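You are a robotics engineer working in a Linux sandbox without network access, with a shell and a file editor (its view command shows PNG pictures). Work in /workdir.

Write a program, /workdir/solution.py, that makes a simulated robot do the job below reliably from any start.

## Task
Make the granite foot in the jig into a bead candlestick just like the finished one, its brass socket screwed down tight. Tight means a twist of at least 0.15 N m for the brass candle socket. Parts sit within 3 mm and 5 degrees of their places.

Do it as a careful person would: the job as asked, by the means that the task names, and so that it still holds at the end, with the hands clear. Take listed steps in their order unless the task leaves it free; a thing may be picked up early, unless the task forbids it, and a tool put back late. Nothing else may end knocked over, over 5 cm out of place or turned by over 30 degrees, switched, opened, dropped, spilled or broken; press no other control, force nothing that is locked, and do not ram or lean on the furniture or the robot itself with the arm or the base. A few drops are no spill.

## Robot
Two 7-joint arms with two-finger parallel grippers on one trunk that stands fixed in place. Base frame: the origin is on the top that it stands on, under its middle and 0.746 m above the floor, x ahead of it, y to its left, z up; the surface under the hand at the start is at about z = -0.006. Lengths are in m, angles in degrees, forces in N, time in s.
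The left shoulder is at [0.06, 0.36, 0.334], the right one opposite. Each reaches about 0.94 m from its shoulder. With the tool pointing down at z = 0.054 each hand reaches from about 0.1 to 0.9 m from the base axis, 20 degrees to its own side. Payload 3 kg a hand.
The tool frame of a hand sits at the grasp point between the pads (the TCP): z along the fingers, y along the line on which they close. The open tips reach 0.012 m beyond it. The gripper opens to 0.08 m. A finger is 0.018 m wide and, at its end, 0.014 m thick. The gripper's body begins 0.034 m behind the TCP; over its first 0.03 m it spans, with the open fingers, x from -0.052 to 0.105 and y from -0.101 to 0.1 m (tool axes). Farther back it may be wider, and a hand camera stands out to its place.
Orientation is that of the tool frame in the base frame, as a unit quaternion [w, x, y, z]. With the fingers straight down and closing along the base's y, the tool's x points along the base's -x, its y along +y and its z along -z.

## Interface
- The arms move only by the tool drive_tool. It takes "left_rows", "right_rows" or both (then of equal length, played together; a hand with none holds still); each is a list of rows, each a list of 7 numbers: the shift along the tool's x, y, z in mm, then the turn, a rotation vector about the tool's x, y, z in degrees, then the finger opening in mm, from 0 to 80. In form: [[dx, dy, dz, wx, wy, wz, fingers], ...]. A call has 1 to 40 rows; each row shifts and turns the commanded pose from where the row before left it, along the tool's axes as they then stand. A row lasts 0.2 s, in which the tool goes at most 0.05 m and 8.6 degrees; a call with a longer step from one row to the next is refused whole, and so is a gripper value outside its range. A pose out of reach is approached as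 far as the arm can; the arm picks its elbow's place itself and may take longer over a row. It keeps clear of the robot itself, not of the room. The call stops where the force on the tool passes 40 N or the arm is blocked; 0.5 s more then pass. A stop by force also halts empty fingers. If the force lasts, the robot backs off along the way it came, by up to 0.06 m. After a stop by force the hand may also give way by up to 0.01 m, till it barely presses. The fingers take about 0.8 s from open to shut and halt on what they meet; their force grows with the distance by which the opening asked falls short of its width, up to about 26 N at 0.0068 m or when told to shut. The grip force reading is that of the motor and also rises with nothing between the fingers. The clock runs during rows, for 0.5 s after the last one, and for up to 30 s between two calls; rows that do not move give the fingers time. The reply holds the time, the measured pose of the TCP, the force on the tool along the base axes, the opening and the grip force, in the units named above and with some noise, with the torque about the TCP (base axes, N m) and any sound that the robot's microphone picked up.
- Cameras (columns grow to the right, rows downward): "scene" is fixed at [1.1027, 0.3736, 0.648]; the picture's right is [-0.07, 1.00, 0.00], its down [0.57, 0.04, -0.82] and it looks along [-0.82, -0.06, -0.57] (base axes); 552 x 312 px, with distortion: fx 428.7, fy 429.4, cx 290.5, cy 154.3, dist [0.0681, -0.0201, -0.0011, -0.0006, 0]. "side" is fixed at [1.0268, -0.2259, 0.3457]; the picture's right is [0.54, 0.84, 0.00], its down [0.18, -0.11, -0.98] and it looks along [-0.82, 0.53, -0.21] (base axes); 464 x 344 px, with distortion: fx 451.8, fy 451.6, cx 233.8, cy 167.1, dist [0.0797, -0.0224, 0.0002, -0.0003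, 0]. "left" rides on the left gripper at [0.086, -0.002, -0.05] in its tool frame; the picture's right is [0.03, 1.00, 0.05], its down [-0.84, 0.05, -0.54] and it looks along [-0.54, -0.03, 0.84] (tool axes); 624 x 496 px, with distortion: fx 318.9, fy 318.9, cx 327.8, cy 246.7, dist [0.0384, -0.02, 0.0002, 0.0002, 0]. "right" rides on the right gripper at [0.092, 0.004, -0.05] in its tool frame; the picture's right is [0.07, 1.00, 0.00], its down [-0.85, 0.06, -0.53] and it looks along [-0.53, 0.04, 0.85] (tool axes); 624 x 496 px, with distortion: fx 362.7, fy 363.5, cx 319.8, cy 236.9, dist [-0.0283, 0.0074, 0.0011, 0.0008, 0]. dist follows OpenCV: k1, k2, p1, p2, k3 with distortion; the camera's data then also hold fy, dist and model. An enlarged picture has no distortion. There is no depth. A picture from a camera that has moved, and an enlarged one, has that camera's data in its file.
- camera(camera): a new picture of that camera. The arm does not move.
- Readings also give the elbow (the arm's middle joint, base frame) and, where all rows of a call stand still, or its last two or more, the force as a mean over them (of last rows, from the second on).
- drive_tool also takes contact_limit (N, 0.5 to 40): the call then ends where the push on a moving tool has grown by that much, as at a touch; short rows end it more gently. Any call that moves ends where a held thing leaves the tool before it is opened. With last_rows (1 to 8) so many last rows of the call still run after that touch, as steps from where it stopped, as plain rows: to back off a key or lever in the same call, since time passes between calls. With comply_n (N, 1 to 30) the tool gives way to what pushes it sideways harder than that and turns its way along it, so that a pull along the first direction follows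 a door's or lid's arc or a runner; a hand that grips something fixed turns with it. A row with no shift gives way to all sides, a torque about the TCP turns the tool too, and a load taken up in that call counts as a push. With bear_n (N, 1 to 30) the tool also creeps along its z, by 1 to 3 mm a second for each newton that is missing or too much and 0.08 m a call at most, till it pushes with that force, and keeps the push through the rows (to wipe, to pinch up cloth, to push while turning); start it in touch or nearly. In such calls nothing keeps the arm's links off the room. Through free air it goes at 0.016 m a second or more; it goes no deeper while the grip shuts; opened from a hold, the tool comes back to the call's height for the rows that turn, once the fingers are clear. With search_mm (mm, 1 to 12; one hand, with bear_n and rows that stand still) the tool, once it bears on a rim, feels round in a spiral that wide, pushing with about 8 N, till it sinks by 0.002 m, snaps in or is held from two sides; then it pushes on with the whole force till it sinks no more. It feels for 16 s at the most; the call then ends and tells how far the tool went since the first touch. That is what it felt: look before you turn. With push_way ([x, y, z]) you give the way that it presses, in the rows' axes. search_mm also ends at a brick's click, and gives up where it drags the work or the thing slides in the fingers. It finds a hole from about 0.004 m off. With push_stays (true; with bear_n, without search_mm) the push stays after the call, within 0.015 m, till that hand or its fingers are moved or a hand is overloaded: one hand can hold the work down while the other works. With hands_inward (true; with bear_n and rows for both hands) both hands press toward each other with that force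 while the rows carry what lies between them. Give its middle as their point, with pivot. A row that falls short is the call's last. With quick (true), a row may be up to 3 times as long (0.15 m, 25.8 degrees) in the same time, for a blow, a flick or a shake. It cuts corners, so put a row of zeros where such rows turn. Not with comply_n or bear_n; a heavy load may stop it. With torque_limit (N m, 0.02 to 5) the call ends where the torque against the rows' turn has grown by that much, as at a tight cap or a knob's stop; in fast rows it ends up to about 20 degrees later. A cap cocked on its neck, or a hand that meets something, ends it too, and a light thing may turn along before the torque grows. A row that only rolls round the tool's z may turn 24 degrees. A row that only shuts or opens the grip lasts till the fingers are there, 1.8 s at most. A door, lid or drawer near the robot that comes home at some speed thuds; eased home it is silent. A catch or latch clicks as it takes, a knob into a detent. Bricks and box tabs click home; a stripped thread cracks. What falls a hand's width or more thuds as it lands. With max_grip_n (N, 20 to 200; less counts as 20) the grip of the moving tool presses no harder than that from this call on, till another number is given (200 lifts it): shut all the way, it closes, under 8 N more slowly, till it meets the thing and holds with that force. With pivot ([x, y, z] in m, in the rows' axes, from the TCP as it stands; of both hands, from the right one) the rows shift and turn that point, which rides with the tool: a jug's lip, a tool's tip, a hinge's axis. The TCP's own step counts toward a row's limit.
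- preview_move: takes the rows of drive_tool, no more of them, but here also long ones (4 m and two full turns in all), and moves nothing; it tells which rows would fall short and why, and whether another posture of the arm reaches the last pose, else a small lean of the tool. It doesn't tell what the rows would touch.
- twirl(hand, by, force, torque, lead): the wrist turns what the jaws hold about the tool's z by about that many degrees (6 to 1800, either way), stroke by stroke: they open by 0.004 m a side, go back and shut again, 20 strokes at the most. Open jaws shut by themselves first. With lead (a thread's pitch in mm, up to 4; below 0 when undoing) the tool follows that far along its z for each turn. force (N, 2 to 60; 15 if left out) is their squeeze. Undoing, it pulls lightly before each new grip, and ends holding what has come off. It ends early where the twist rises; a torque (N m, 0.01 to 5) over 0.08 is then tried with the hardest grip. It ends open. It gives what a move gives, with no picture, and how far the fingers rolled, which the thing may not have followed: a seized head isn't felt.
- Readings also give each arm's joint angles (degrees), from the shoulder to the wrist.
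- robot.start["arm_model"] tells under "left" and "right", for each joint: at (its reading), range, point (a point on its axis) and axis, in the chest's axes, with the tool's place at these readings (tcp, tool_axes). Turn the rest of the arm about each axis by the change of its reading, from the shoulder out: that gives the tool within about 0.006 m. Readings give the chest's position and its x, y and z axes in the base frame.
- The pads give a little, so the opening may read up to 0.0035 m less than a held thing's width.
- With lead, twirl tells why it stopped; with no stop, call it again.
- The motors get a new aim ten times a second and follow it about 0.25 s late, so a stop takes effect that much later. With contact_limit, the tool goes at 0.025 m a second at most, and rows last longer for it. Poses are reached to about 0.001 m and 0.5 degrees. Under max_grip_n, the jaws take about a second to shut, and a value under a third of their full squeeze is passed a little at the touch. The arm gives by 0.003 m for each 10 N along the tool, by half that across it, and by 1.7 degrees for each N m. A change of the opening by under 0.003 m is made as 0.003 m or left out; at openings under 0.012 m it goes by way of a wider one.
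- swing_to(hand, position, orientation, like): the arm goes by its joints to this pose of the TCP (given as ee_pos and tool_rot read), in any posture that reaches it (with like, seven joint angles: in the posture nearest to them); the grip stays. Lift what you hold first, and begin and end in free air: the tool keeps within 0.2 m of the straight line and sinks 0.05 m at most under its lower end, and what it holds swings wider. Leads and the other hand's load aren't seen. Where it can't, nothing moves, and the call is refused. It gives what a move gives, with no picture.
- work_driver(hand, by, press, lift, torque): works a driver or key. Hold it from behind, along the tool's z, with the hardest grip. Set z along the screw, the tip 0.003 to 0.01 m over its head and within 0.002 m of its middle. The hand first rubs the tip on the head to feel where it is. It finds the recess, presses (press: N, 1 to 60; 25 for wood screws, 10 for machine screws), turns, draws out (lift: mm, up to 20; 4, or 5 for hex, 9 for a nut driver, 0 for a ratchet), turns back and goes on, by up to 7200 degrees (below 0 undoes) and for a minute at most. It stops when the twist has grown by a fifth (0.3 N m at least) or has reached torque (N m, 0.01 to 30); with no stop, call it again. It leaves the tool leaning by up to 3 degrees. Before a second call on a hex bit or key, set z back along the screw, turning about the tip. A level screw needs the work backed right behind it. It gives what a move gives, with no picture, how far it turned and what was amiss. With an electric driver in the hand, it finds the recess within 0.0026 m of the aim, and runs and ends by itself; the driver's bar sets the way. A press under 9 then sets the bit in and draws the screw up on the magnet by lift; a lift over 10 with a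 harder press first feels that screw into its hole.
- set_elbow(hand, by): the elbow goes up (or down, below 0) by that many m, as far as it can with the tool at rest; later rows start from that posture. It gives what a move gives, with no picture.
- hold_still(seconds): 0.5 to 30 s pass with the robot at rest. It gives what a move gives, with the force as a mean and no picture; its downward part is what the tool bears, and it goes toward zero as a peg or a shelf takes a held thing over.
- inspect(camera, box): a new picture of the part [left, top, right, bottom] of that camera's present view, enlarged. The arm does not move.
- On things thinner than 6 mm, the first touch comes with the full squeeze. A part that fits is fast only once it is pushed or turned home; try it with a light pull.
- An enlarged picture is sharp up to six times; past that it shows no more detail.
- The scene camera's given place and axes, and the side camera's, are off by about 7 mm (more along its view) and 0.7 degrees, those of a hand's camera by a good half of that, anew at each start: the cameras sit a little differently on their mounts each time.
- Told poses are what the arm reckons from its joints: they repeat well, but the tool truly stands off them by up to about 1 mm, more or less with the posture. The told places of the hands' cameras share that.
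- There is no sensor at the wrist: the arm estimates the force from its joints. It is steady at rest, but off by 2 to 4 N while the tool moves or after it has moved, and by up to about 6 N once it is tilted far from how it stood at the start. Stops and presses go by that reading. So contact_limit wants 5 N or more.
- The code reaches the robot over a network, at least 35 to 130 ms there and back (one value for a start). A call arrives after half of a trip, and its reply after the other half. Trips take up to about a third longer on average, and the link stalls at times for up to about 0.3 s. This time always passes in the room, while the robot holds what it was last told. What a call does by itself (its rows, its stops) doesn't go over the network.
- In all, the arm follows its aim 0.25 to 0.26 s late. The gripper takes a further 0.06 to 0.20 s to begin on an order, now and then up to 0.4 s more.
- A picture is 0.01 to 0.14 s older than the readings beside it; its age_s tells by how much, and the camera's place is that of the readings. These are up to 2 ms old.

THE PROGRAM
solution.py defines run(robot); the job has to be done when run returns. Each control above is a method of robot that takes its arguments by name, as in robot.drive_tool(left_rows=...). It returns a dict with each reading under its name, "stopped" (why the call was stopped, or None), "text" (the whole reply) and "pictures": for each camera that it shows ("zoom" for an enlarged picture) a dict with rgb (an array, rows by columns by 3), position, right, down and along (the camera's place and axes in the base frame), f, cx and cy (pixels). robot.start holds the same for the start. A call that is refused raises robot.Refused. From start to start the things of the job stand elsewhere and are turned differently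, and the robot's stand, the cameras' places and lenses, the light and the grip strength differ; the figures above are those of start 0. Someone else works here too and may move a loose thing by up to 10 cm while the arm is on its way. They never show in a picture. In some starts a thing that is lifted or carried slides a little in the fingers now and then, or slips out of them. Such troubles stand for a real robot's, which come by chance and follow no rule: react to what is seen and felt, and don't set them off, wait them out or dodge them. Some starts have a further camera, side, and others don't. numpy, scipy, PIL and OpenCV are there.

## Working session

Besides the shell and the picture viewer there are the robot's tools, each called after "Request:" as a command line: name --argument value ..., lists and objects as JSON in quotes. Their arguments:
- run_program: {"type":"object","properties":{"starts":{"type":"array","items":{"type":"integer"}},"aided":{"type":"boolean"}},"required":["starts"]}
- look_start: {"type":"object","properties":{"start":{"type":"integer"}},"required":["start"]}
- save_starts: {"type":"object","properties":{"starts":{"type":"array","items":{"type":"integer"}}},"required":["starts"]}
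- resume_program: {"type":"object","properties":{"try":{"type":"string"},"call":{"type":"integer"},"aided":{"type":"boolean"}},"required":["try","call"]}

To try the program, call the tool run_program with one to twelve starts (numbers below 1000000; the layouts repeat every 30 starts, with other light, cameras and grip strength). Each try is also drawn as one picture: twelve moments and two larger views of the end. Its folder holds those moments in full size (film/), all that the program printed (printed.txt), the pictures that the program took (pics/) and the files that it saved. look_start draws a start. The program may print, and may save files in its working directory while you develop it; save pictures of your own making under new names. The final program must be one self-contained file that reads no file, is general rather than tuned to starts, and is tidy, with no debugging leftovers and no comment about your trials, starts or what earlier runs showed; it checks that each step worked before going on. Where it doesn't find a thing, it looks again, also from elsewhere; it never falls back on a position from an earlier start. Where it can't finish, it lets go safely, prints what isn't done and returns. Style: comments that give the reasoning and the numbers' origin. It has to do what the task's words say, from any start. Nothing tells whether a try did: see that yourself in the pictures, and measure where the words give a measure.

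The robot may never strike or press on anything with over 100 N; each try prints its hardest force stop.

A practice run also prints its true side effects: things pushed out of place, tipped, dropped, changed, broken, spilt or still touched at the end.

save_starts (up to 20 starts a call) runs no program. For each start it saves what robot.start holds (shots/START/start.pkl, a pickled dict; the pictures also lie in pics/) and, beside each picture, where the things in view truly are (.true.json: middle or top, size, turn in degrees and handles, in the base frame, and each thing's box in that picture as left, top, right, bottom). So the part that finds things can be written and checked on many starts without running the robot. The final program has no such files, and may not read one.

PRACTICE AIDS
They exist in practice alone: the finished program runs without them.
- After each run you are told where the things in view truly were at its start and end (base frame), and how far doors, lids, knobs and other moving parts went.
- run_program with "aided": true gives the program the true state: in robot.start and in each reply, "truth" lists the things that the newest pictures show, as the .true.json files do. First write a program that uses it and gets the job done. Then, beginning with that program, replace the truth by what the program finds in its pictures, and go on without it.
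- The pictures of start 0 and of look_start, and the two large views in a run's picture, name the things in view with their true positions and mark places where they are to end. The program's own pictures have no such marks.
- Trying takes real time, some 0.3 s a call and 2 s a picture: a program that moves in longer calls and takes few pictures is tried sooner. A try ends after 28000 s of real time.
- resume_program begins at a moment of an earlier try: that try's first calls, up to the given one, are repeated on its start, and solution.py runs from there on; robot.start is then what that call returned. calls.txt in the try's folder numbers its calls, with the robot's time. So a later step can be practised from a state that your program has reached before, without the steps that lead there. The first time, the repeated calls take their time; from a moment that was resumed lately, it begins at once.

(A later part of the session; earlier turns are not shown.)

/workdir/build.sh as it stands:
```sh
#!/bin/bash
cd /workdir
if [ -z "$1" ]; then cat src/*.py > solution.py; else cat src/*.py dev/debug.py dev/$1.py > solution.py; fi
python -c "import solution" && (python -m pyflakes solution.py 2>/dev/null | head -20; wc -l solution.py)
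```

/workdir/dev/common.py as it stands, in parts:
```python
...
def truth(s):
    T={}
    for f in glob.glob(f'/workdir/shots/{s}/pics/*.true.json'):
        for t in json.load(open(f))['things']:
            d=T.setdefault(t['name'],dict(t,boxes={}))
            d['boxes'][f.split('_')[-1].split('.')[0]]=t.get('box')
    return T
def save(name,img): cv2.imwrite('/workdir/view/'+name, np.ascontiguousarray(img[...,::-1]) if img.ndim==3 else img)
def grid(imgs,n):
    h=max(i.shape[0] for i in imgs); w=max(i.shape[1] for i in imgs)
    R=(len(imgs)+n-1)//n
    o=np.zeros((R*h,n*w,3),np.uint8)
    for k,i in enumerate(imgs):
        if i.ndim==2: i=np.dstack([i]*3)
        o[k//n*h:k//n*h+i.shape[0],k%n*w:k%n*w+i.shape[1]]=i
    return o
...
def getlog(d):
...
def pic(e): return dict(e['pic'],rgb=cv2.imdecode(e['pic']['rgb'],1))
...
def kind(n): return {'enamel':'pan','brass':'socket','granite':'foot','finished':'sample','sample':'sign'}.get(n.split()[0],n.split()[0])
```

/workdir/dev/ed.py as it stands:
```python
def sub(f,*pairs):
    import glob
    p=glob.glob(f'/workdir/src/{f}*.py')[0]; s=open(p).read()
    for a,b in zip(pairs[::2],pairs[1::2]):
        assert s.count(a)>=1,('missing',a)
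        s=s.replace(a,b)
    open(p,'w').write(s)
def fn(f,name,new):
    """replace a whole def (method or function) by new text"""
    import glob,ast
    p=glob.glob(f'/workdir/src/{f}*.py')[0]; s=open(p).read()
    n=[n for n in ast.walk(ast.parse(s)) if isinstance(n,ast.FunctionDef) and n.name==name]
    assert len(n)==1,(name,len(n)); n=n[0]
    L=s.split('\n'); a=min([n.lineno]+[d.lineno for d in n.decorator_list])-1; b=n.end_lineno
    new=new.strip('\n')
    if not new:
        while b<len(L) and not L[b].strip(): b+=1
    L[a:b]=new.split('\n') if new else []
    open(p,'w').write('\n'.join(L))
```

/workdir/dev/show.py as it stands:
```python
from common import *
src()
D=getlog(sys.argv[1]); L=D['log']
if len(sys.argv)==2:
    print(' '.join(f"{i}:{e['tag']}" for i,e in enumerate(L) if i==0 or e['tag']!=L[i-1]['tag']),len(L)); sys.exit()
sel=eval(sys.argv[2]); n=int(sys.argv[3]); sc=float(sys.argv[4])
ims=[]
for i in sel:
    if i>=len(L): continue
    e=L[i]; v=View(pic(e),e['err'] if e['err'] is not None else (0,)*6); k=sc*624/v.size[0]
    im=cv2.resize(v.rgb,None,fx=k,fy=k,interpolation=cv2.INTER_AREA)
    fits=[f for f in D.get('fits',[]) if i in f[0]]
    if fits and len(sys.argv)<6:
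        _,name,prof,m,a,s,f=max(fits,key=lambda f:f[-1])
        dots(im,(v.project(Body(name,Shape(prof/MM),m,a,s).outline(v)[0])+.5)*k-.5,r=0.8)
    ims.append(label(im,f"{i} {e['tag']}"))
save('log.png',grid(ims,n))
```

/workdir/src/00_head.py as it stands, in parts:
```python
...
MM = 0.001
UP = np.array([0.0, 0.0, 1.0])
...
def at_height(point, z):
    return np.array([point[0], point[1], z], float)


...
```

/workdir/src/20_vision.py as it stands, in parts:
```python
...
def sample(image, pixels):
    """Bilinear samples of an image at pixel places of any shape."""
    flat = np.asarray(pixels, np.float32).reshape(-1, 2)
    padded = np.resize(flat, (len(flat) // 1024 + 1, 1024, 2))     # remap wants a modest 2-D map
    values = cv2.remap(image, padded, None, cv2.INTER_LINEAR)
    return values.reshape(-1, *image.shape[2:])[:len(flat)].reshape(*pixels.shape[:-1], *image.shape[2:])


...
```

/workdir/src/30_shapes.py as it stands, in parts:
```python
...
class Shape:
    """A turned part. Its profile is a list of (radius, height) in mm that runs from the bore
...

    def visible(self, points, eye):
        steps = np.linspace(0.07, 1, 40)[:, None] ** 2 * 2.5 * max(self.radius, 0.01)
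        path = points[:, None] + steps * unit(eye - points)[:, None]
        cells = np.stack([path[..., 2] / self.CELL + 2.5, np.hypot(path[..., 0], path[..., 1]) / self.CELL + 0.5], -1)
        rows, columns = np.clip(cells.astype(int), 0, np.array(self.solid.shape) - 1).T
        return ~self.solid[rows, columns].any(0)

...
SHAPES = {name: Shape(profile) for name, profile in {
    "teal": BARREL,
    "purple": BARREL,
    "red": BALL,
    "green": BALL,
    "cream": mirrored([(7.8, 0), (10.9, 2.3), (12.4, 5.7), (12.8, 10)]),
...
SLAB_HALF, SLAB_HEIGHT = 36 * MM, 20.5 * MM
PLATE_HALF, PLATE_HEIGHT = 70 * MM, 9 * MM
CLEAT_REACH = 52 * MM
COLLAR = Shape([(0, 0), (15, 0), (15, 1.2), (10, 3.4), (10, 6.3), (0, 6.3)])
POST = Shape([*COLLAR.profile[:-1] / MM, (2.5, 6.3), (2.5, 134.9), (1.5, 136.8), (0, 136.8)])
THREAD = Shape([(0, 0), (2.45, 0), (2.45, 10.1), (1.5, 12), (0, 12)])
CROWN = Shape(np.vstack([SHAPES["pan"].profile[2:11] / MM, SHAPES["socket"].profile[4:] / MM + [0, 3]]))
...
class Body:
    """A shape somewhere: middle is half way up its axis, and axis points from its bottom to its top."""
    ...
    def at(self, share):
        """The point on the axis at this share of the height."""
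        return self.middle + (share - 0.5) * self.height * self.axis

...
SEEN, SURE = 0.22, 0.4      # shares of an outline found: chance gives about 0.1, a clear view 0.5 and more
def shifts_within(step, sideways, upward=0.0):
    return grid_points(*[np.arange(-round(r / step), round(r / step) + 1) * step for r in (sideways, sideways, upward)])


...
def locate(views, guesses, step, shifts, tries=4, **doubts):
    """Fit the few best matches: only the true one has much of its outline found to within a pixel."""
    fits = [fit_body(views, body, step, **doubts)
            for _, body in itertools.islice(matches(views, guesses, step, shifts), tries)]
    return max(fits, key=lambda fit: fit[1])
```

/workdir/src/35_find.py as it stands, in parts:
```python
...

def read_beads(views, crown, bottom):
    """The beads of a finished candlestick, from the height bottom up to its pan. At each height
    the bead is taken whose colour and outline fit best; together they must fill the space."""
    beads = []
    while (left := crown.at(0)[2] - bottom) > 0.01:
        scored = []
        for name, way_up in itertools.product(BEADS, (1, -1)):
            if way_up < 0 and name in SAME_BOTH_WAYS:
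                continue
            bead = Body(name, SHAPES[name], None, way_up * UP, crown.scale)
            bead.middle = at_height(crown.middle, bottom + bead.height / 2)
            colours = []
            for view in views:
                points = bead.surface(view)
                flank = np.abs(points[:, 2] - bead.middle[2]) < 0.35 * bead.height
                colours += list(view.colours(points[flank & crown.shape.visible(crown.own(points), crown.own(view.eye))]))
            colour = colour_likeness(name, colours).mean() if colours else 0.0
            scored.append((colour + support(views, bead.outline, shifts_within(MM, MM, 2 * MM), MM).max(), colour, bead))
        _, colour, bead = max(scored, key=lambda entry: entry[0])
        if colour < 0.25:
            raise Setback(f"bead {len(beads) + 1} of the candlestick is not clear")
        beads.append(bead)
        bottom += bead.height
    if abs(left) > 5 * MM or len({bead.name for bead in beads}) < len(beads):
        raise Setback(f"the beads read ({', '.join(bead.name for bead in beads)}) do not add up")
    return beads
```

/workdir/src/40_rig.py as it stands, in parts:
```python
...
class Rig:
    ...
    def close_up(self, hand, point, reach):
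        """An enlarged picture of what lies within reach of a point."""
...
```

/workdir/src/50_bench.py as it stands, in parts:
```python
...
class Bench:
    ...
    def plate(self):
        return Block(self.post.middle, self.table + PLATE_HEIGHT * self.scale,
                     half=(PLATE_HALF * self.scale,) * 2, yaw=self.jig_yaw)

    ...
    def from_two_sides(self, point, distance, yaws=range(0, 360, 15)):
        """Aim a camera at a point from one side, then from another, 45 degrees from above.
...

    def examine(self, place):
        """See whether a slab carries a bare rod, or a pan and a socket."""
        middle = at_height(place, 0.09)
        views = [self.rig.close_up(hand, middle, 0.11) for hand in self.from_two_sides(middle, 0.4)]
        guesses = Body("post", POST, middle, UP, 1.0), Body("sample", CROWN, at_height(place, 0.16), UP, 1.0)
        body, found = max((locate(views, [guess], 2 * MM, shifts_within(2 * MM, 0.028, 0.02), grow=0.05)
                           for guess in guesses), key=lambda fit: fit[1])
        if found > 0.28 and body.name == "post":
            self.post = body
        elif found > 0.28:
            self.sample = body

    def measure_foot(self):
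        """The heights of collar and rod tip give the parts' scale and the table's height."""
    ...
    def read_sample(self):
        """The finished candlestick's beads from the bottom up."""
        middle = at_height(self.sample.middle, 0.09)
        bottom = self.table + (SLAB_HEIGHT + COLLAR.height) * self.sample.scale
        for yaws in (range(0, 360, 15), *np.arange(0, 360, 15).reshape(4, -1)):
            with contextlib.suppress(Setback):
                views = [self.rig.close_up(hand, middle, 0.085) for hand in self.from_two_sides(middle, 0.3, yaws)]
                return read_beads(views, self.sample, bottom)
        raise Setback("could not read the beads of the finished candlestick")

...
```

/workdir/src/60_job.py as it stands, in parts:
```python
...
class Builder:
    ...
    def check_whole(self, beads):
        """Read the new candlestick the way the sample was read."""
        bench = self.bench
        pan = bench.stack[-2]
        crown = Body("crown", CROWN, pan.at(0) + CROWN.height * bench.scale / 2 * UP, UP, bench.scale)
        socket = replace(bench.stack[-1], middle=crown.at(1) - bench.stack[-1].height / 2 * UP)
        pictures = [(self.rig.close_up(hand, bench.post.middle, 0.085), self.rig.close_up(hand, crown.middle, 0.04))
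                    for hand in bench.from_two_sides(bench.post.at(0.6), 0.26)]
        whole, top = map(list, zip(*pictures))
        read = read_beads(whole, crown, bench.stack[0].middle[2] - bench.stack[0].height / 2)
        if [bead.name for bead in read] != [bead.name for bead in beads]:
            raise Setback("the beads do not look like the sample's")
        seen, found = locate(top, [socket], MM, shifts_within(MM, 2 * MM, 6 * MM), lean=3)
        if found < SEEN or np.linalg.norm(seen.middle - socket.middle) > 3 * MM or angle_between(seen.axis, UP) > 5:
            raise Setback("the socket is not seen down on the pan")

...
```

View /workdir/view/log.png

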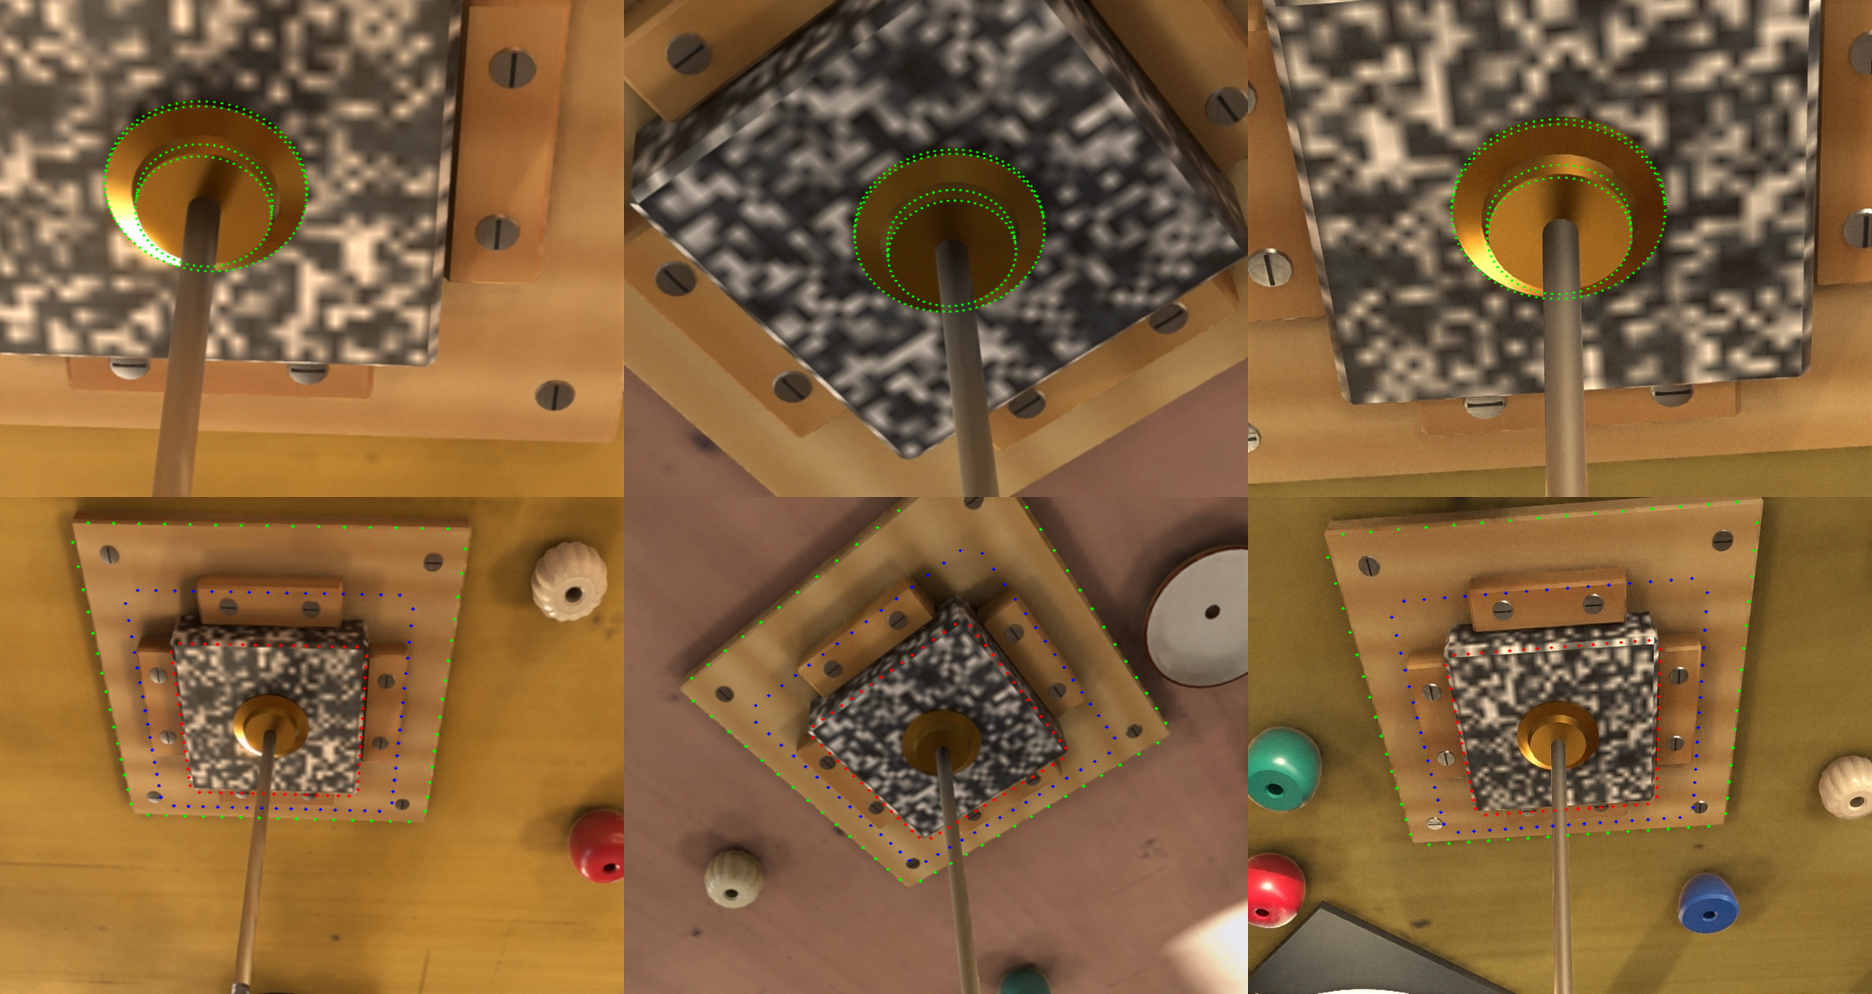

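```bash
cd /workdir/dev && python - <<'EOF'
from common import *
N={'sample':(72,72,185.8),'foot':(72,72,157.3),'teal':(30,30,26),'socket':(29,29,37),'pan':(56,56,11),'purple':(30,30,26),'green':(32,32,29)}
for s in range(30):
    T={kind(n):t for n,t in truth(s).items() if any(w in n for w in ('clay bead','drip pan','candle','granite foot'))}
    print(s,' '.join(k[:3]+':'+'/'.join('%d'%round(1e5*a/b) for a,b in zip(T[k]['size'],N[k])) for k in N if k in T), [k for k in T if T[k]['tilt'] not in (0,) and k!='socket'], T.get('socket',{}).get('tilt'))
EOF
```

```text
0 sam:94/94/97 foo:100/100/100 tea:100/100/100 soc:100/100/100 pan:100/100/100 pur:100/100/100 gre:100/100/100 [] 90
1 sam:93/93/94 foo:96/96/95 tea:97/97/96 soc:97/97/97 pan:96/96/100 pur:97/97/96 gre:97/97/97 [] 90
2 tea:103/103/104 soc:103/103/105 pan:105/105/109 pur:103/103/104 gre:106/106/103 [] 90
3 sam:97/97/94 foo:99/99/98 tea:97/97/100 soc:97/97/97 pan:98/98/100 pur:97/97/100 gre:97/97/100 [] 90
4 tea:100/100/100 soc:97/97/100 pan:98/98/100 [] 90
5 sam:96/96/97 foo:99/99/99 tea:100/100/100 soc:97/97/100 pan:98/98/100 pur:100/100/100 gre:100/100/100 [] 90
6 sam:103/103/101 tea:93/93/92 soc:93/93/92 pan:93/93/91 pur:93/93/92 [] 90
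7 sam:106/106/102 foo:103/103/102 tea:103/103/104 soc:100/100/103 pan:104/104/100 pur:103/103/104 gre:103/103/103 [] 90
8 sam:106/106/101 foo:101/101/101 tea:100/100/100 soc:100/100/103 pan:102/102/100 [] 90
9 sam:94/94/104 foo:94/94/95 tea:97/97/96 soc:93/93/95 pan:95/95/91 pur:97/97/96 gre:94/94/97 [] 90
10 sam:101/101/101 foo:103/103/102 tea:103/103/104 soc:100/100/103 pan:104/104/100 pur:103/103/104 gre:103/103/103 [] 90
11 sam:100/100/103 tea:100/100/100 soc:100/100/100 pan:100/100/100 [] 90
12 sam:96/96/108 tea:100/100/100 soc:100/100/103 pan:102/102/100 pur:100/100/100 gre:100/100/100 [] 90
13 tea:93/93/96 soc:93/93/95 pan:95/95/91 pur:93/93/96 gre:94/94/93 [] 90
14 sam:106/106/99 foo:96/96/95 tea:97/97/96 soc:93/93/97 pan:96/96/100 pur:97/97/96 gre:97/97/97 [] 90
15 sam:108/108/101 foo:103/103/102 tea:103/103/104 soc:100/100/103 pan:104/104/100 gre:103/103/103 [] 90
16 sam:94/94/97 tea:97/97/96 soc:97/97/97 pan:96/96/100 pur:97/97/96 gre:97/97/97 [] 90
17 tea:107/107/108 soc:107/107/108 pan:107/107/109 pur:107/107/108 gre:106/106/107 [] 90
18 tea:93/93/92 soc:93/93/92 pan:93/93/91 [] 90
19 sam:96/96/92 foo:99/99/98 tea:100/100/100 soc:97/97/97 pan:98/98/100 pur:100/100/100 gre:100/100/100 [] 90
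20 sam:93/93/93 foo:97/97/97 tea:97/97/96 soc:97/97/97 pan:98/98/100 pur:97/97/96 gre:97/97/97 [] 90
21 sam:107/107/103 tea:93/93/92 soc:93/93/92 pan:93/93/91 [] 90
22 sam:106/106/100 foo:96/96/96 tea:97/97/96 soc:97/97/97 pan:96/96/100 pur:97/97/96 gre:97/97/97 [] 90
23 tea:107/107/104 soc:103/103/105 pan:105/105/109 [] 90
24 sam:99/99/95 foo:101/101/100 tea:100/100/100 soc:100/100/100 pan:100/100/100 [] 90
25 tea:107/107/108 soc:107/107/108 pan:107/107/109 [] 90
26 sam:97/97/98 foo:99/99/99 tea:100/100/100 soc:97/97/100 pan:98/98/100 gre:100/100/100 [] 90
27 sam:97/97/106 foo:96/96/95 tea:97/97/96 soc:93/93/95 pan:96/96/100 pur:97/97/96 gre:97/97/97 [] 90
28 sam:103/103/107 foo:97/97/97 tea:97/97/96 soc:97/97/97 pan:98/98/100 pur:97/97/96 gre:97/97/97 [] 90
29 tea:97/97/96 soc:97/97/97 pan:96/96/100 [] 90
```

```bash
cd /workdir/dev && python - <<'EOF'
from ed import *
sub('30','''    def visible(self, points, eye):''','''    def stretched(self, factor):
        return Shape(self.profile / MM * [1, factor])

    def visible(self, points, eye):''',
'CLEAT_REACH = 52 * MM\n','CLEAT_REACH = 52 * MM\nPAN_LEVEL = 146 * MM        # over the slab\'s underside, where the rod\'s thread begins\n')
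sub('35','''def read_beads(views, crown, bottom):
    """The beads of a finished candlestick, from the height bottom up to its pan. At each height
    the bead is taken whose colour and outline fit best; together they must fill the space."""
    beads = []
''','''def read_beads(views, crown, level):
    """The beads of a finished candlestick that stands at this level, from the bottom up. At each
    height the bead is taken whose colour and outline fit best; together they must fill the space."""
    tallness = (crown.at(0)[2] - level) / PAN_LEVEL
    beads, bottom = [], level + tallness * (SLAB_HEIGHT + COLLAR.height)
''','bead = Body(name, SHAPES[name], None,','bead = Body(name, SHAPES[name].stretched(tallness / crown.scale), None,')
sub('50','''        bottom = self.table + (SLAB_HEIGHT + COLLAR.height) * self.sample.scale\n''','','read_beads(views, self.sample, bottom)','read_beads(views, self.sample, self.table)')
sub('60','read_beads(whole, crown, bench.stack[0].middle[2] - bench.stack[0].height / 2)','read_beads(whole, crown, bench.plate().top)')
fn('50','examine','''
    def examine(self, place):
        """See whether a slab carries a bare rod, or a pan and a socket. The sample may be stouter or slimmer."""
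        middle = at_height(place, 0.093)
        views = [self.rig.close_up(hand, middle, 0.11) for hand in self.from_two_sides(middle, 0.4)]
        post, bare = locate(views, [Body("post", POST, middle, UP, 1.0)], MM, shifts_within(MM, 0.02, 0.013), grow=0.05)
        crowns = [Body("sample", CROWN.stretched(factor), at_height(place, 0.16), UP, 1.0) for factor in (0.91, 1, 1.1)]
        crown, finished = locate(views, crowns, 2 * MM, shifts_within(2 * MM, 0.028, 0.022), 8, grow=0.05)
        if bare > max(finished, SEEN):
            self.post = post
        elif finished > SEEN:
            self.sample = crown
''')
EOF
cd ..; ./build.sh full
```

```text
1891 solution.py
```

Request:
run_program --starts '[50,39]' --aided true

```text
start 50: the program ran to its end; ended at 134 s after 96 calls; force stops 0; side effects: none; picture: runs/016_start50/film.png
truly, at the start (base frame, m): teal clay bead middle [0.368, 0.123, 0.004], turned 103.0 degrees; cream clay bead middle [0.328, -0.12, 0.001], turned -61.0 degrees; red clay bead middle [0.201, -0.161, 0.006], turned -37.0 degrees; yellow clay bead middle [0.403, 0.057, 0.002], turned 47.0 degrees; blue clay bead middle [0.282, 0.206, 0.002], turned 173.0 degrees; enamel drip pan middle [0.428, -0.033, -0.003], turned 124.0 degrees; brass candle socket middle [0.478, -0.154, 0.006], turned -135.0 degrees; sample sign middle [0.549, 0.155, 0.01], turned -26.0 degrees; finished candlestick middle [0.561, -0.022, 0.078], turned -90.0 degrees; purple clay bead middle [0.301, 0.29, 0.004], turned -64.0 degrees; green clay bead middle [0.267, 0.14, 0.006], turned -141.0 degrees; granite foot middle [0.281, -0.013, 0.077], turned -92.0 degrees
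truly, at the end (base frame, m): teal clay bead middle [0.368, 0.123, 0.004], turned 103.0 degrees; cream clay bead middle [0.328, -0.12, 0.001], turned -61.0 degrees; red clay bead middle [0.201, -0.161, 0.006], turned -37.0 degrees; yellow clay bead middle [0.403, 0.057, 0.002], turned 47.0 degrees; blue clay bead middle [0.282, 0.206, 0.002], turned 173.0 degrees; enamel drip pan middle [0.428, -0.033, -0.003], turned 124.0 degrees; brass candle socket middle [0.478, -0.154, 0.006], turned -135.0 degrees
Stopped because could not read the beads of the finished candlestick. Not done: the beads, pan, socket, tightening.
real 109 cpu 24 133/50

start 39: the program ran to its end; ended at 454 s after 179 calls; force stops 0; side effects: none; picture: runs/016_start39/film.png
truly, at the start (base frame, m): teal clay bead middle [0.318, -0.02, 0.005], turned -50.0 degrees; cream clay bead middle [0.474, -0.078, 0.003], turned 25.0 degrees; red clay bead middle [0.254, -0.182, 0.007], turned -44.0 degrees; yellow clay bead middle [0.519, -0.348, 0.004], turned -18.0 degrees; blue clay bead middle [0.454, -0.315, 0.004], turned -63.0 degrees; enamel drip pan middle [0.319, -0.237, -0.002], turned -6.0 degrees; brass candle socket middle [0.581, -0.066, 0.007], turned 169.0 degrees; green clay bead middle [0.52, -0.282, 0.007], turned 178.0 degrees; purple clay bead middle [0.627, -0.369, 0.005], turned -169.0 degrees; sample sign middle [0.431, -0.566, 0.012], turned 121.0 degrees; granite foot middle [0.407, -0.179, 0.076], turned 141.0 degrees; finished candlestick middle [0.213, -0.418, 0.09], turned 117.0 degrees
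truly, at the end (base frame, m): teal clay bead middle [0.318, -0.02, 0.005], turned -50.0 degrees; cream clay bead middle [0.474, -0.078, 0.003], turned 25.0 degrees; red clay bead middle [0.254, -0.182, 0.007], turned -44.0 degrees; yellow clay bead middle [0.519, -0.348, 0.004], turned -18.0 degrees; blue clay bead middle [0.454, -0.315, 0.004], turned -63.0 degrees; enamel drip pan middle [0.319, -0.237, -0.002], turned -6.0 degrees; brass candle socket middle [0.581, -0.066, 0.007], turned 169.0 degrees
Setback: could not get into place to grip the teal part: no posture is clear.
Setback: could not get into place to grip the teal part: no posture is clear.
Setback: could not get into place to grip the teal part: no posture is clear.
Setback: could not get into place to grip the teal part: no posture is clear.
Setback: could not get into place to grip the teal part: no posture is clear.
Setback: could not get into place to grip the teal part: no posture is clear.
Setback: could not get into place to grip the teal part: no posture is clear.
Setback: could not get into place to grip the teal part: no posture is clear.
Setback: could not get into place to grip the teal part: no posture is clear.
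Setback: could not get into place to grip the teal part: no posture is clear.
Setback: could not get into place to grip the teal part: no posture is clear.
Setback: could not get into place to grip the teal part: no posture is clear.
Stopped because the teal part would not go on. Not done: teal, cream, red, yellow, blue, pan, socket, tightening.
real 634 cpu 360 453/133
```

```bash
cd /workdir/dev && cat > tr.py <<'EOF'
import sys,glob,re
f=sorted(glob.glob(f'/workdir/runs/{sys.argv[1]}/trace.txt'))[-1]
out=[]
for l in open(f).read().splitlines():
    m=re.match(r'(\S+ fit \S+ \[.*?\]) found (\S+) (\S+)',l)
    if m:
        key=m[1]+m[3]
        if out and out[-1][0]==key:
            if float(m[2])>out[-1][1]: out[-1]=(key,float(m[2]),l)
            continue
        out.append((key,float(m[2]),l))
    else: out.append((None,0,l))
for _,_,l in out: print(re.sub(r'\s+',' ',l.replace('fit locate<','').replace('drive_tool ','').replace('-0.]','0]').replace('-0. ','0 ')).replace('[ ','[').replace(' ]',']')[:190])
EOF
python tr.py 016_start50 | grep -v went | tail -14; python tr.py 016_start39 | grep -v "went look" | sed -n 7,70p; python show.py 016_start50 "range(40,46)" 3 0.66
```

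```text
57/30 cal right [-0.8 3.4 2.9 7.3 1.4 2.1]
70/32 examine [30, 31] found 0.37 post at [283.1 -17.9 90.] axis [0. 0. 1.] s 0.966 err [2.1 -4.9 3.1]
70/32 examine [30, 31] found 0.13 sample at [282. 17.3 179.] axis [0. 0 1.] s 0.991 err [-279. 39.3 34.8]
79/34 examine [32, 33] found 0.09 post at [555. -40. 100.1] axis [0. 0. 1.] s 1.000 err [274. -27. 15.5]
79/34 examine [32, 33] found 0.53 sample at [560.3 -22. 144.] axis [0 0. 1.] s 0.928 err [-0.7 0 -1.4]
90/40 measure_foot [34, 37] found 0.25 collar at [283.9 -15.8 28.] axis [0. 0 1.] s 0.958 err [2.9 -2.8 -49.]
90/40 measure_foot [35, 38] found 0.33 thread at [285. -16.4 150.9] axis [0. 0 1.] s 0.948 err [4. -3.4 3.5]
90/40 foot scale 0.962 table -0.0034 yaw 88 {'name': 'granite foot', 'centre': [0.281, -0.013, 0.077], 'size': [0.07, 0.07, 0.153], 'yaw': -92.0, 'tilt': 0, 'foot_top_z': [0.0, 0.153]}
96/42 !! read_beads<read_sample bead 5 of the candlestick is not clear
100/44 !! read_beads<read_sample the beads read (teal, cream, red, cream, blue) do not add up
108/46 !! read_beads<read_sample the beads read (teal, cream, red, yellow, cream) do not add up
115/48 !! read_beads<read_sample the beads read (green, cream, red, yellow, cream) do not add up
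126/50 !! read_beads<read_sample the beads read (teal, cream, red, cream, blue) do not add up
126/50 !! read_sample could not read the beads of the finished candlestick
48/28 fingers<calibrate at [275. -182. 472.] w 23.0 g 0.1 F [0.0, -0.3, 0.8] 
49/30 fingers<calibrate at [275. -182. 472.] w 50.0 g 0.1 F [0.1, -0.3, 0.8] 
51/32 fingers<calibrate at [275. -182. 472.] w 80.0 g 0.0 F [0.0, -0.3, 0.8] 
51/34 cal right [-1.5 -0.9 1.7 -2.6 0.6 0.6]
60/36 examine [34, 35] found 0.42 post at [407.5 -177.9 85.7] axis [0. 0. 1.] s 0.945 err [0.5 1.1 0.4]
60/36 examine [34, 35] found 0.07 sample at [392.2 -219.8 142.1] axis [0 0 1.] s 0.982 err [179.2 198.2 -23.3]
69/38 examine [36, 37] found 0.14 post at [217.6 -418.2 89.4] axis [0. 0 1.] s 1.019 err [-189.4 -239.2 9.1]
69/38 examine [36, 37] found 0.59 sample at [213.3 -417.1 165.3] axis [0 0. 1.] s 0.953 err [0.3 0.9 -0.7]
78/44 measure_foot [38, 41] found 0.45 collar at [406.5 -177.9 23.] axis [0. 0 1.] s 0.951 err [-0.5 1.1 -53.]
78/44 measure_foot [39, 42] found 0.58 thread at [406.6 -178.1 144.1] axis [0 0. 1.] s 0.946 err [-0.4 0.9 -0.2]
78/44 foot scale 0.947 table -0.0078 yaw 50 {'name': 'granite foot', 'centre': [0.407, -0.179, 0.076], 'size': [0.068, 0.068, 0.149], 'yaw': 141.0, 'tilt': 0, 'foot_top_z': [0.002, 0.15]}
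84/46 sample [('teal', np.float64(1.0)), ('cream', np.float64(1.0)), ('red', np.float64(1.0)), ('yellow', np.float64(1.0)), ('blue', np.float64(1.0))]
87/51 confirm [50] found 0.69 teal at [318.9 -17.5 4.5] axis [-0.01 0.02 1.] s 0.946 err [0.9 2.5 -0.5]
87/51 colour teal 0.93
87/52 confirm [51] found 0.52 purple at [626.9 -366.9 4.5] axis [0.02 -0.02 1.] s 0.950 err [-0.1 2.1 -0.5]
87/52 colour purple 0.98
87/53 confirm [52] found 0.63 red at [254.3 -179.4 5.9] axis [-0.01 0. 1.] s 0.951 err [0.3 2.6 -1.1]
87/53 colour red 0.93
87/54 confirm [53] found 0.64 green at [519.7 -280.1 5.9] axis [0.02 -0.03 1.] s 0.945 err [-0.3 1.9 -1.1]
87/54 colour green 0.98
87/55 confirm [54] found 0.33 cream at [474.6 -76. 1.7] axis [0.01 0.03 1.] s 0.942 err [0.6 2. -1.3]
87/55 colour cream 1.00
87/56 confirm [55] found 0.35 cream at [335. -237.3 4.3] axis [-0.98 0.17 0.08] s 0.946 err [-139. -159.3 1.3]
87/56 colour cream 1.00
87/57 confirm [56] found 0.71 yellow at [518.9 -346.6 2.6] axis [0. -0.01 1.] s 0.953 err [-0.1 1.4 -1.4]
87/57 colour yellow 1.00
87/58 confirm [57] found 0.57 blue at [453.7 -312.6 2.6] axis [0 0 1.] s 0.954 err [-0.3 2.4 -1.4]
87/58 colour blue 0.97
87/59 confirm [58] found 0.94 pan at [319.1 -234.8 -2.6] axis [0.01 0. 1.] s 0.957 err [0.1 2.2 -0.6]
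87/59 colour pan 1.00
87/60 confirm [59] found 0.24 socket at [512.3 -337.9 9.7] axis [0.06 -0.05 1.] s 0.937 err [-68.7 -271.9 2.7]
87/60 colour socket 0.94
87/61 confirm [60] found 0.56 socket at [581.7 -63.8 5.9] axis [0.98 -0.2 0.01] s 0.950 err [0.7 2.2 -1.1]
87/61 colour socket 1.00
87/61 scan ['teal', 'purple', 'red', 'green', 'cream', 'yellow', 'blue', 'pan', 'socket']
102/66 confirm [65] found 0.73 teal at [318.4 -18.6 4.5] axis [0 -0.01 1.] s 0.952 err [0.4 1.4 -0.5]
102/66 colour teal 0.96
102/67 confirm [66] found 0.73 red at [253.9 -180.1 5.9] axis [0 -0.03 1.] s 0.947 err [-0.1 1.9 -1.1]
102/67 colour red 0.95
102/67 scan ['teal', 'red']
102/67 clutter 1
102/67 !! go<enter could not get into place to grip the teal part: no posture is clear
102/67 !! go<enter could not get into place to grip the teal part: no posture is clear
130/72 confirm [71] found 0.72 teal at [318.1 -18.5 4.5] axis [0. -0.01 1.] s 0.952 err [0.1 1.5 -0.5]
130/72 colour teal 0.96
130/73 confirm [72] found 0.73 red at [253.7 -180. 5.9] axis [0 -0.02 1.] s 0.948 err [-0.3 2. -1.1]
130/73 colour red 0.95
130/73 scan ['teal', 'red']
130/73 clutter 1
130/73 !! go<enter could not get into place to grip the teal part: no posture is clear
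130/73 !! go<enter could not get into place to grip the teal part: no posture is clear
158/78 confirm [77] found 0.72 teal at [318.1 -18.6 4.5] axis [0. -0.01 1.] s 0.952 err [0.1 1.4 -0.5]
158/78 colour teal 0.97
158/79 confirm [78] found 0.73 red at [253.7 -179.9 5.9] axis [0 -0.02 1.] s 0.948 err [-0.3 2.1 -1.1]
158/79 colour red 0.95
158/79 scan ['teal', 'red']
158/79 clutter 1
158/79 !! go<enter could not get into place to grip the teal part: no posture is clear
158/79 !! go<enter could not get into place to grip the teal part: no posture is clear
186/84 confirm [83] found 0.73 teal at [318.2 -18.6 4.5] axis [0. -0.01 1.] s 0.952 err [0.2 1.4 -0.5]
186/84 colour teal 0.97
186/85 confirm [84] found 0.73 red at [253.7 -180. 5.9] axis [0 -0.02 1.] s 0.948 err [-0.3 2. -1.1]
186/85 colour red 0.95
186/85 scan ['teal', 'red']
```

View /workdir/view/log.png

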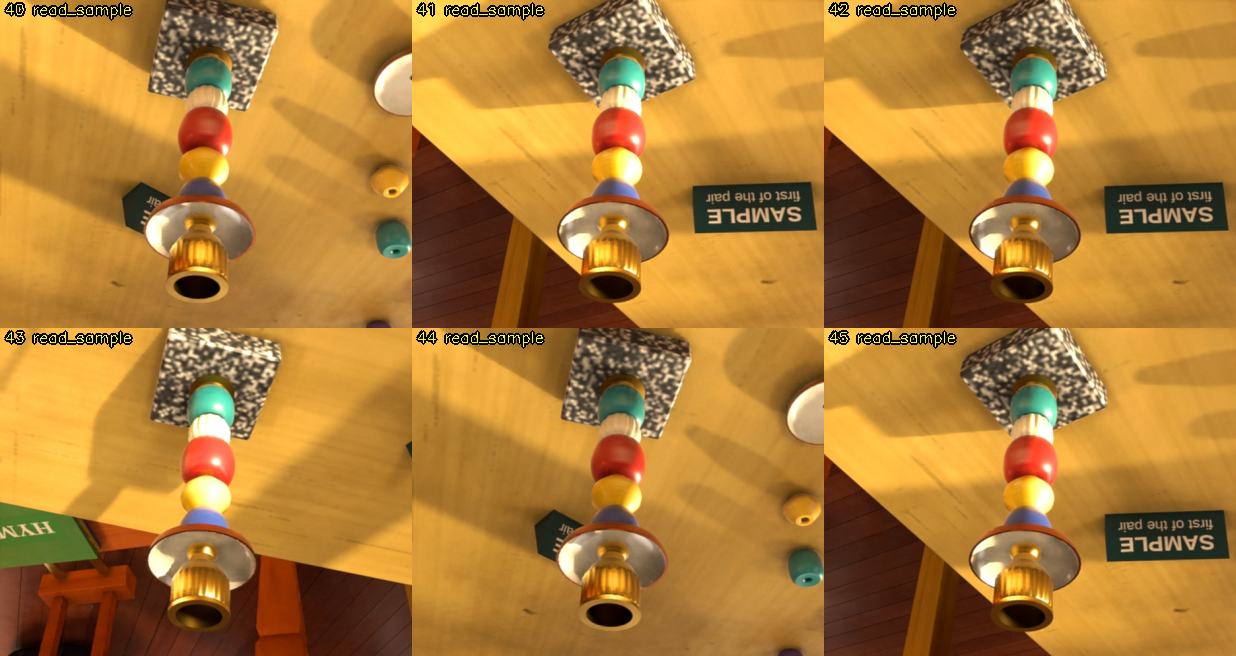

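```bash
cd /workdir/dev && for r in 015_start50 016_start50 015_start39 016_start39; do python tr.py $r | grep -E " cal |went" | head -12 | cut -c1-70; echo; done | awk '{printf "%s | ", $0} /^$/{print ""}' | sed 's/went look//g; s/cost//g; s/\[-\?[0-9]*\. [^|]*|/|/g'; python -c "
from common import *
for r in ('014_start50','014_start39'):
    L=getlog(r)['log']; print({e['hand']:(e['cal']*1000).round(1) for e in L})"; python show.py 016_start50 "list(range(10,16))+list(range(24,30))+[30,31,34,35,37,38]" 6 0.42
```

```text
11/2  down left  0.5 tilt 33 30 | 14/6  down left  0.6 tilt 33 270 | 21/16 cal left [2.6 3.5 -4.8 9.5 4.5 3.8] | 43/16  down right  1.2 tilt 33 60 | 46/20  down right  0.6 tilt 33 300 | 53/30 cal right | 65/30  from the side right  0.6 tilt -12 120 | 67/31  from the side right  0.5 tilt -12 180 | 72/32  from the side right  0.2 tilt -12 120 | 75/33  from the side right  0.4 tilt -12 75 | 80/34  from the side right  0.3 tilt -12 135 | 83/37  from the side right  0.3 tilt -12 180 |  | 
12/2  down left  0.5 tilt 33 30 | 15/6  down left  0.6 tilt 33 270 | 23/16 cal left [2.1 3.4 -4.8 9.5 5.2 2.] | 46/16  down right  1.1 tilt 33 60 | 49/20  down right  0.6 tilt 33 300 | 57/30 cal right [-0.8 3.4 2.9 7.3 1.4 2.1] | 67/30  from the side right  0.6 tilt -12 120 | 70/31  from the side right  0.6 tilt -12 195 | 77/32  from the side right  0.3 tilt -12 135 | 79/33  from the side right  0.5 tilt -12 90 | 87/34  from the side right  0.3 tilt -12 150 | 90/37  from the side right  0.3 tilt -12 225 |  | 
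10/2  down left  0.4 tilt 33 30 | 12/6  down left  0.4 tilt 33 0 | 17/10  down left  0.6 tilt 33 240 | 24/20 cal left [-1.5 1. -0.4 -0.5 -2.9 -0.5] | 42/20  down right  0.9 tilt 33 330 | 45/24  down right  0.5 tilt 33 450 | 52/34 cal right [-1.4 -0.7 1.6 -2.4 0.6 -2.1] | 60/34  from the side right  0.6 tilt -12 105 | 63/35  from the side right  0.5 tilt -12 165 | 67/36  from the side right  0.4 tilt -12 180 | 70/37  from the side right  0.2 tilt -12 135 | 75/38  from the side right  0.4 tilt -12 150 |  | 
9/2  down left  0.4 tilt 33 30 | 11/6  down left  0.4 tilt 33 0 | 16/10  down left  0.6 tilt 33 240 | 23/20 cal left [-1.9 0.9 0 -0.9 -2.2 0.8] | 41/20  down right  0.9 tilt 33 330 | 44/24  down right  0.5 tilt 33 450 | 51/34 cal right [-1.5 -0.9 1.7 -2.6 0.6 0.6] | 58/34  from the side right  0.6 tilt -12 105 | 60/35  from the side right  0.5 tilt -12 165 | 67/36  from the side right  0.4 tilt -12 180 | 69/37  from the side right  0.2 tilt -12 135 | 76/38  from the side right  0.4 tilt -12 150 |  | 
{'left': array([ 2.4,  3.9, -4.8, 10. ,  5.4,  2.8]), 'right': array([-1. ,  3.3,  3.2,  7.7,  1.7, -0.5])}
{'left': array([-1.3,  0.7, -0.3,  1.1, -4.2,  0.9]), 'right': array([-1.2, -0.4,  1.7, -2. ,  0.4,  0.9])}
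```

View /workdir/view/log.png

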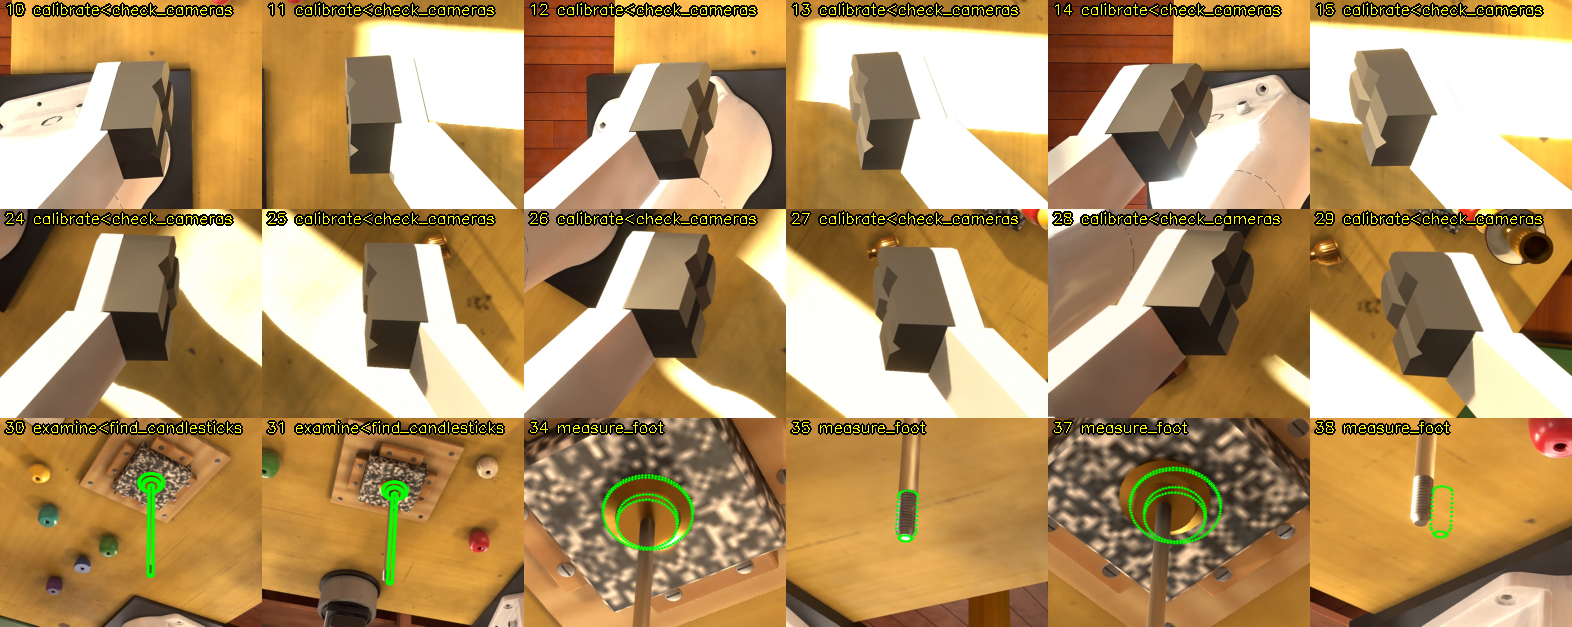

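```bash
cd /workdir/dev && python show.py 016_start39 "[54,55,59]" 3 0.8; cp ../view/log.png ../view/a.png; python - <<'EOF'
from common import *
L=getlog('014_start50')['log']
a=cv2.imread('../view/a.png')[...,::-1]
save('log.png',grid([a,grid([cv2.resize(pic(L[i])['rgb'],(499,397)) for i in (49,50,51)],3)],1))
EOF
```

```text
(no output)
```

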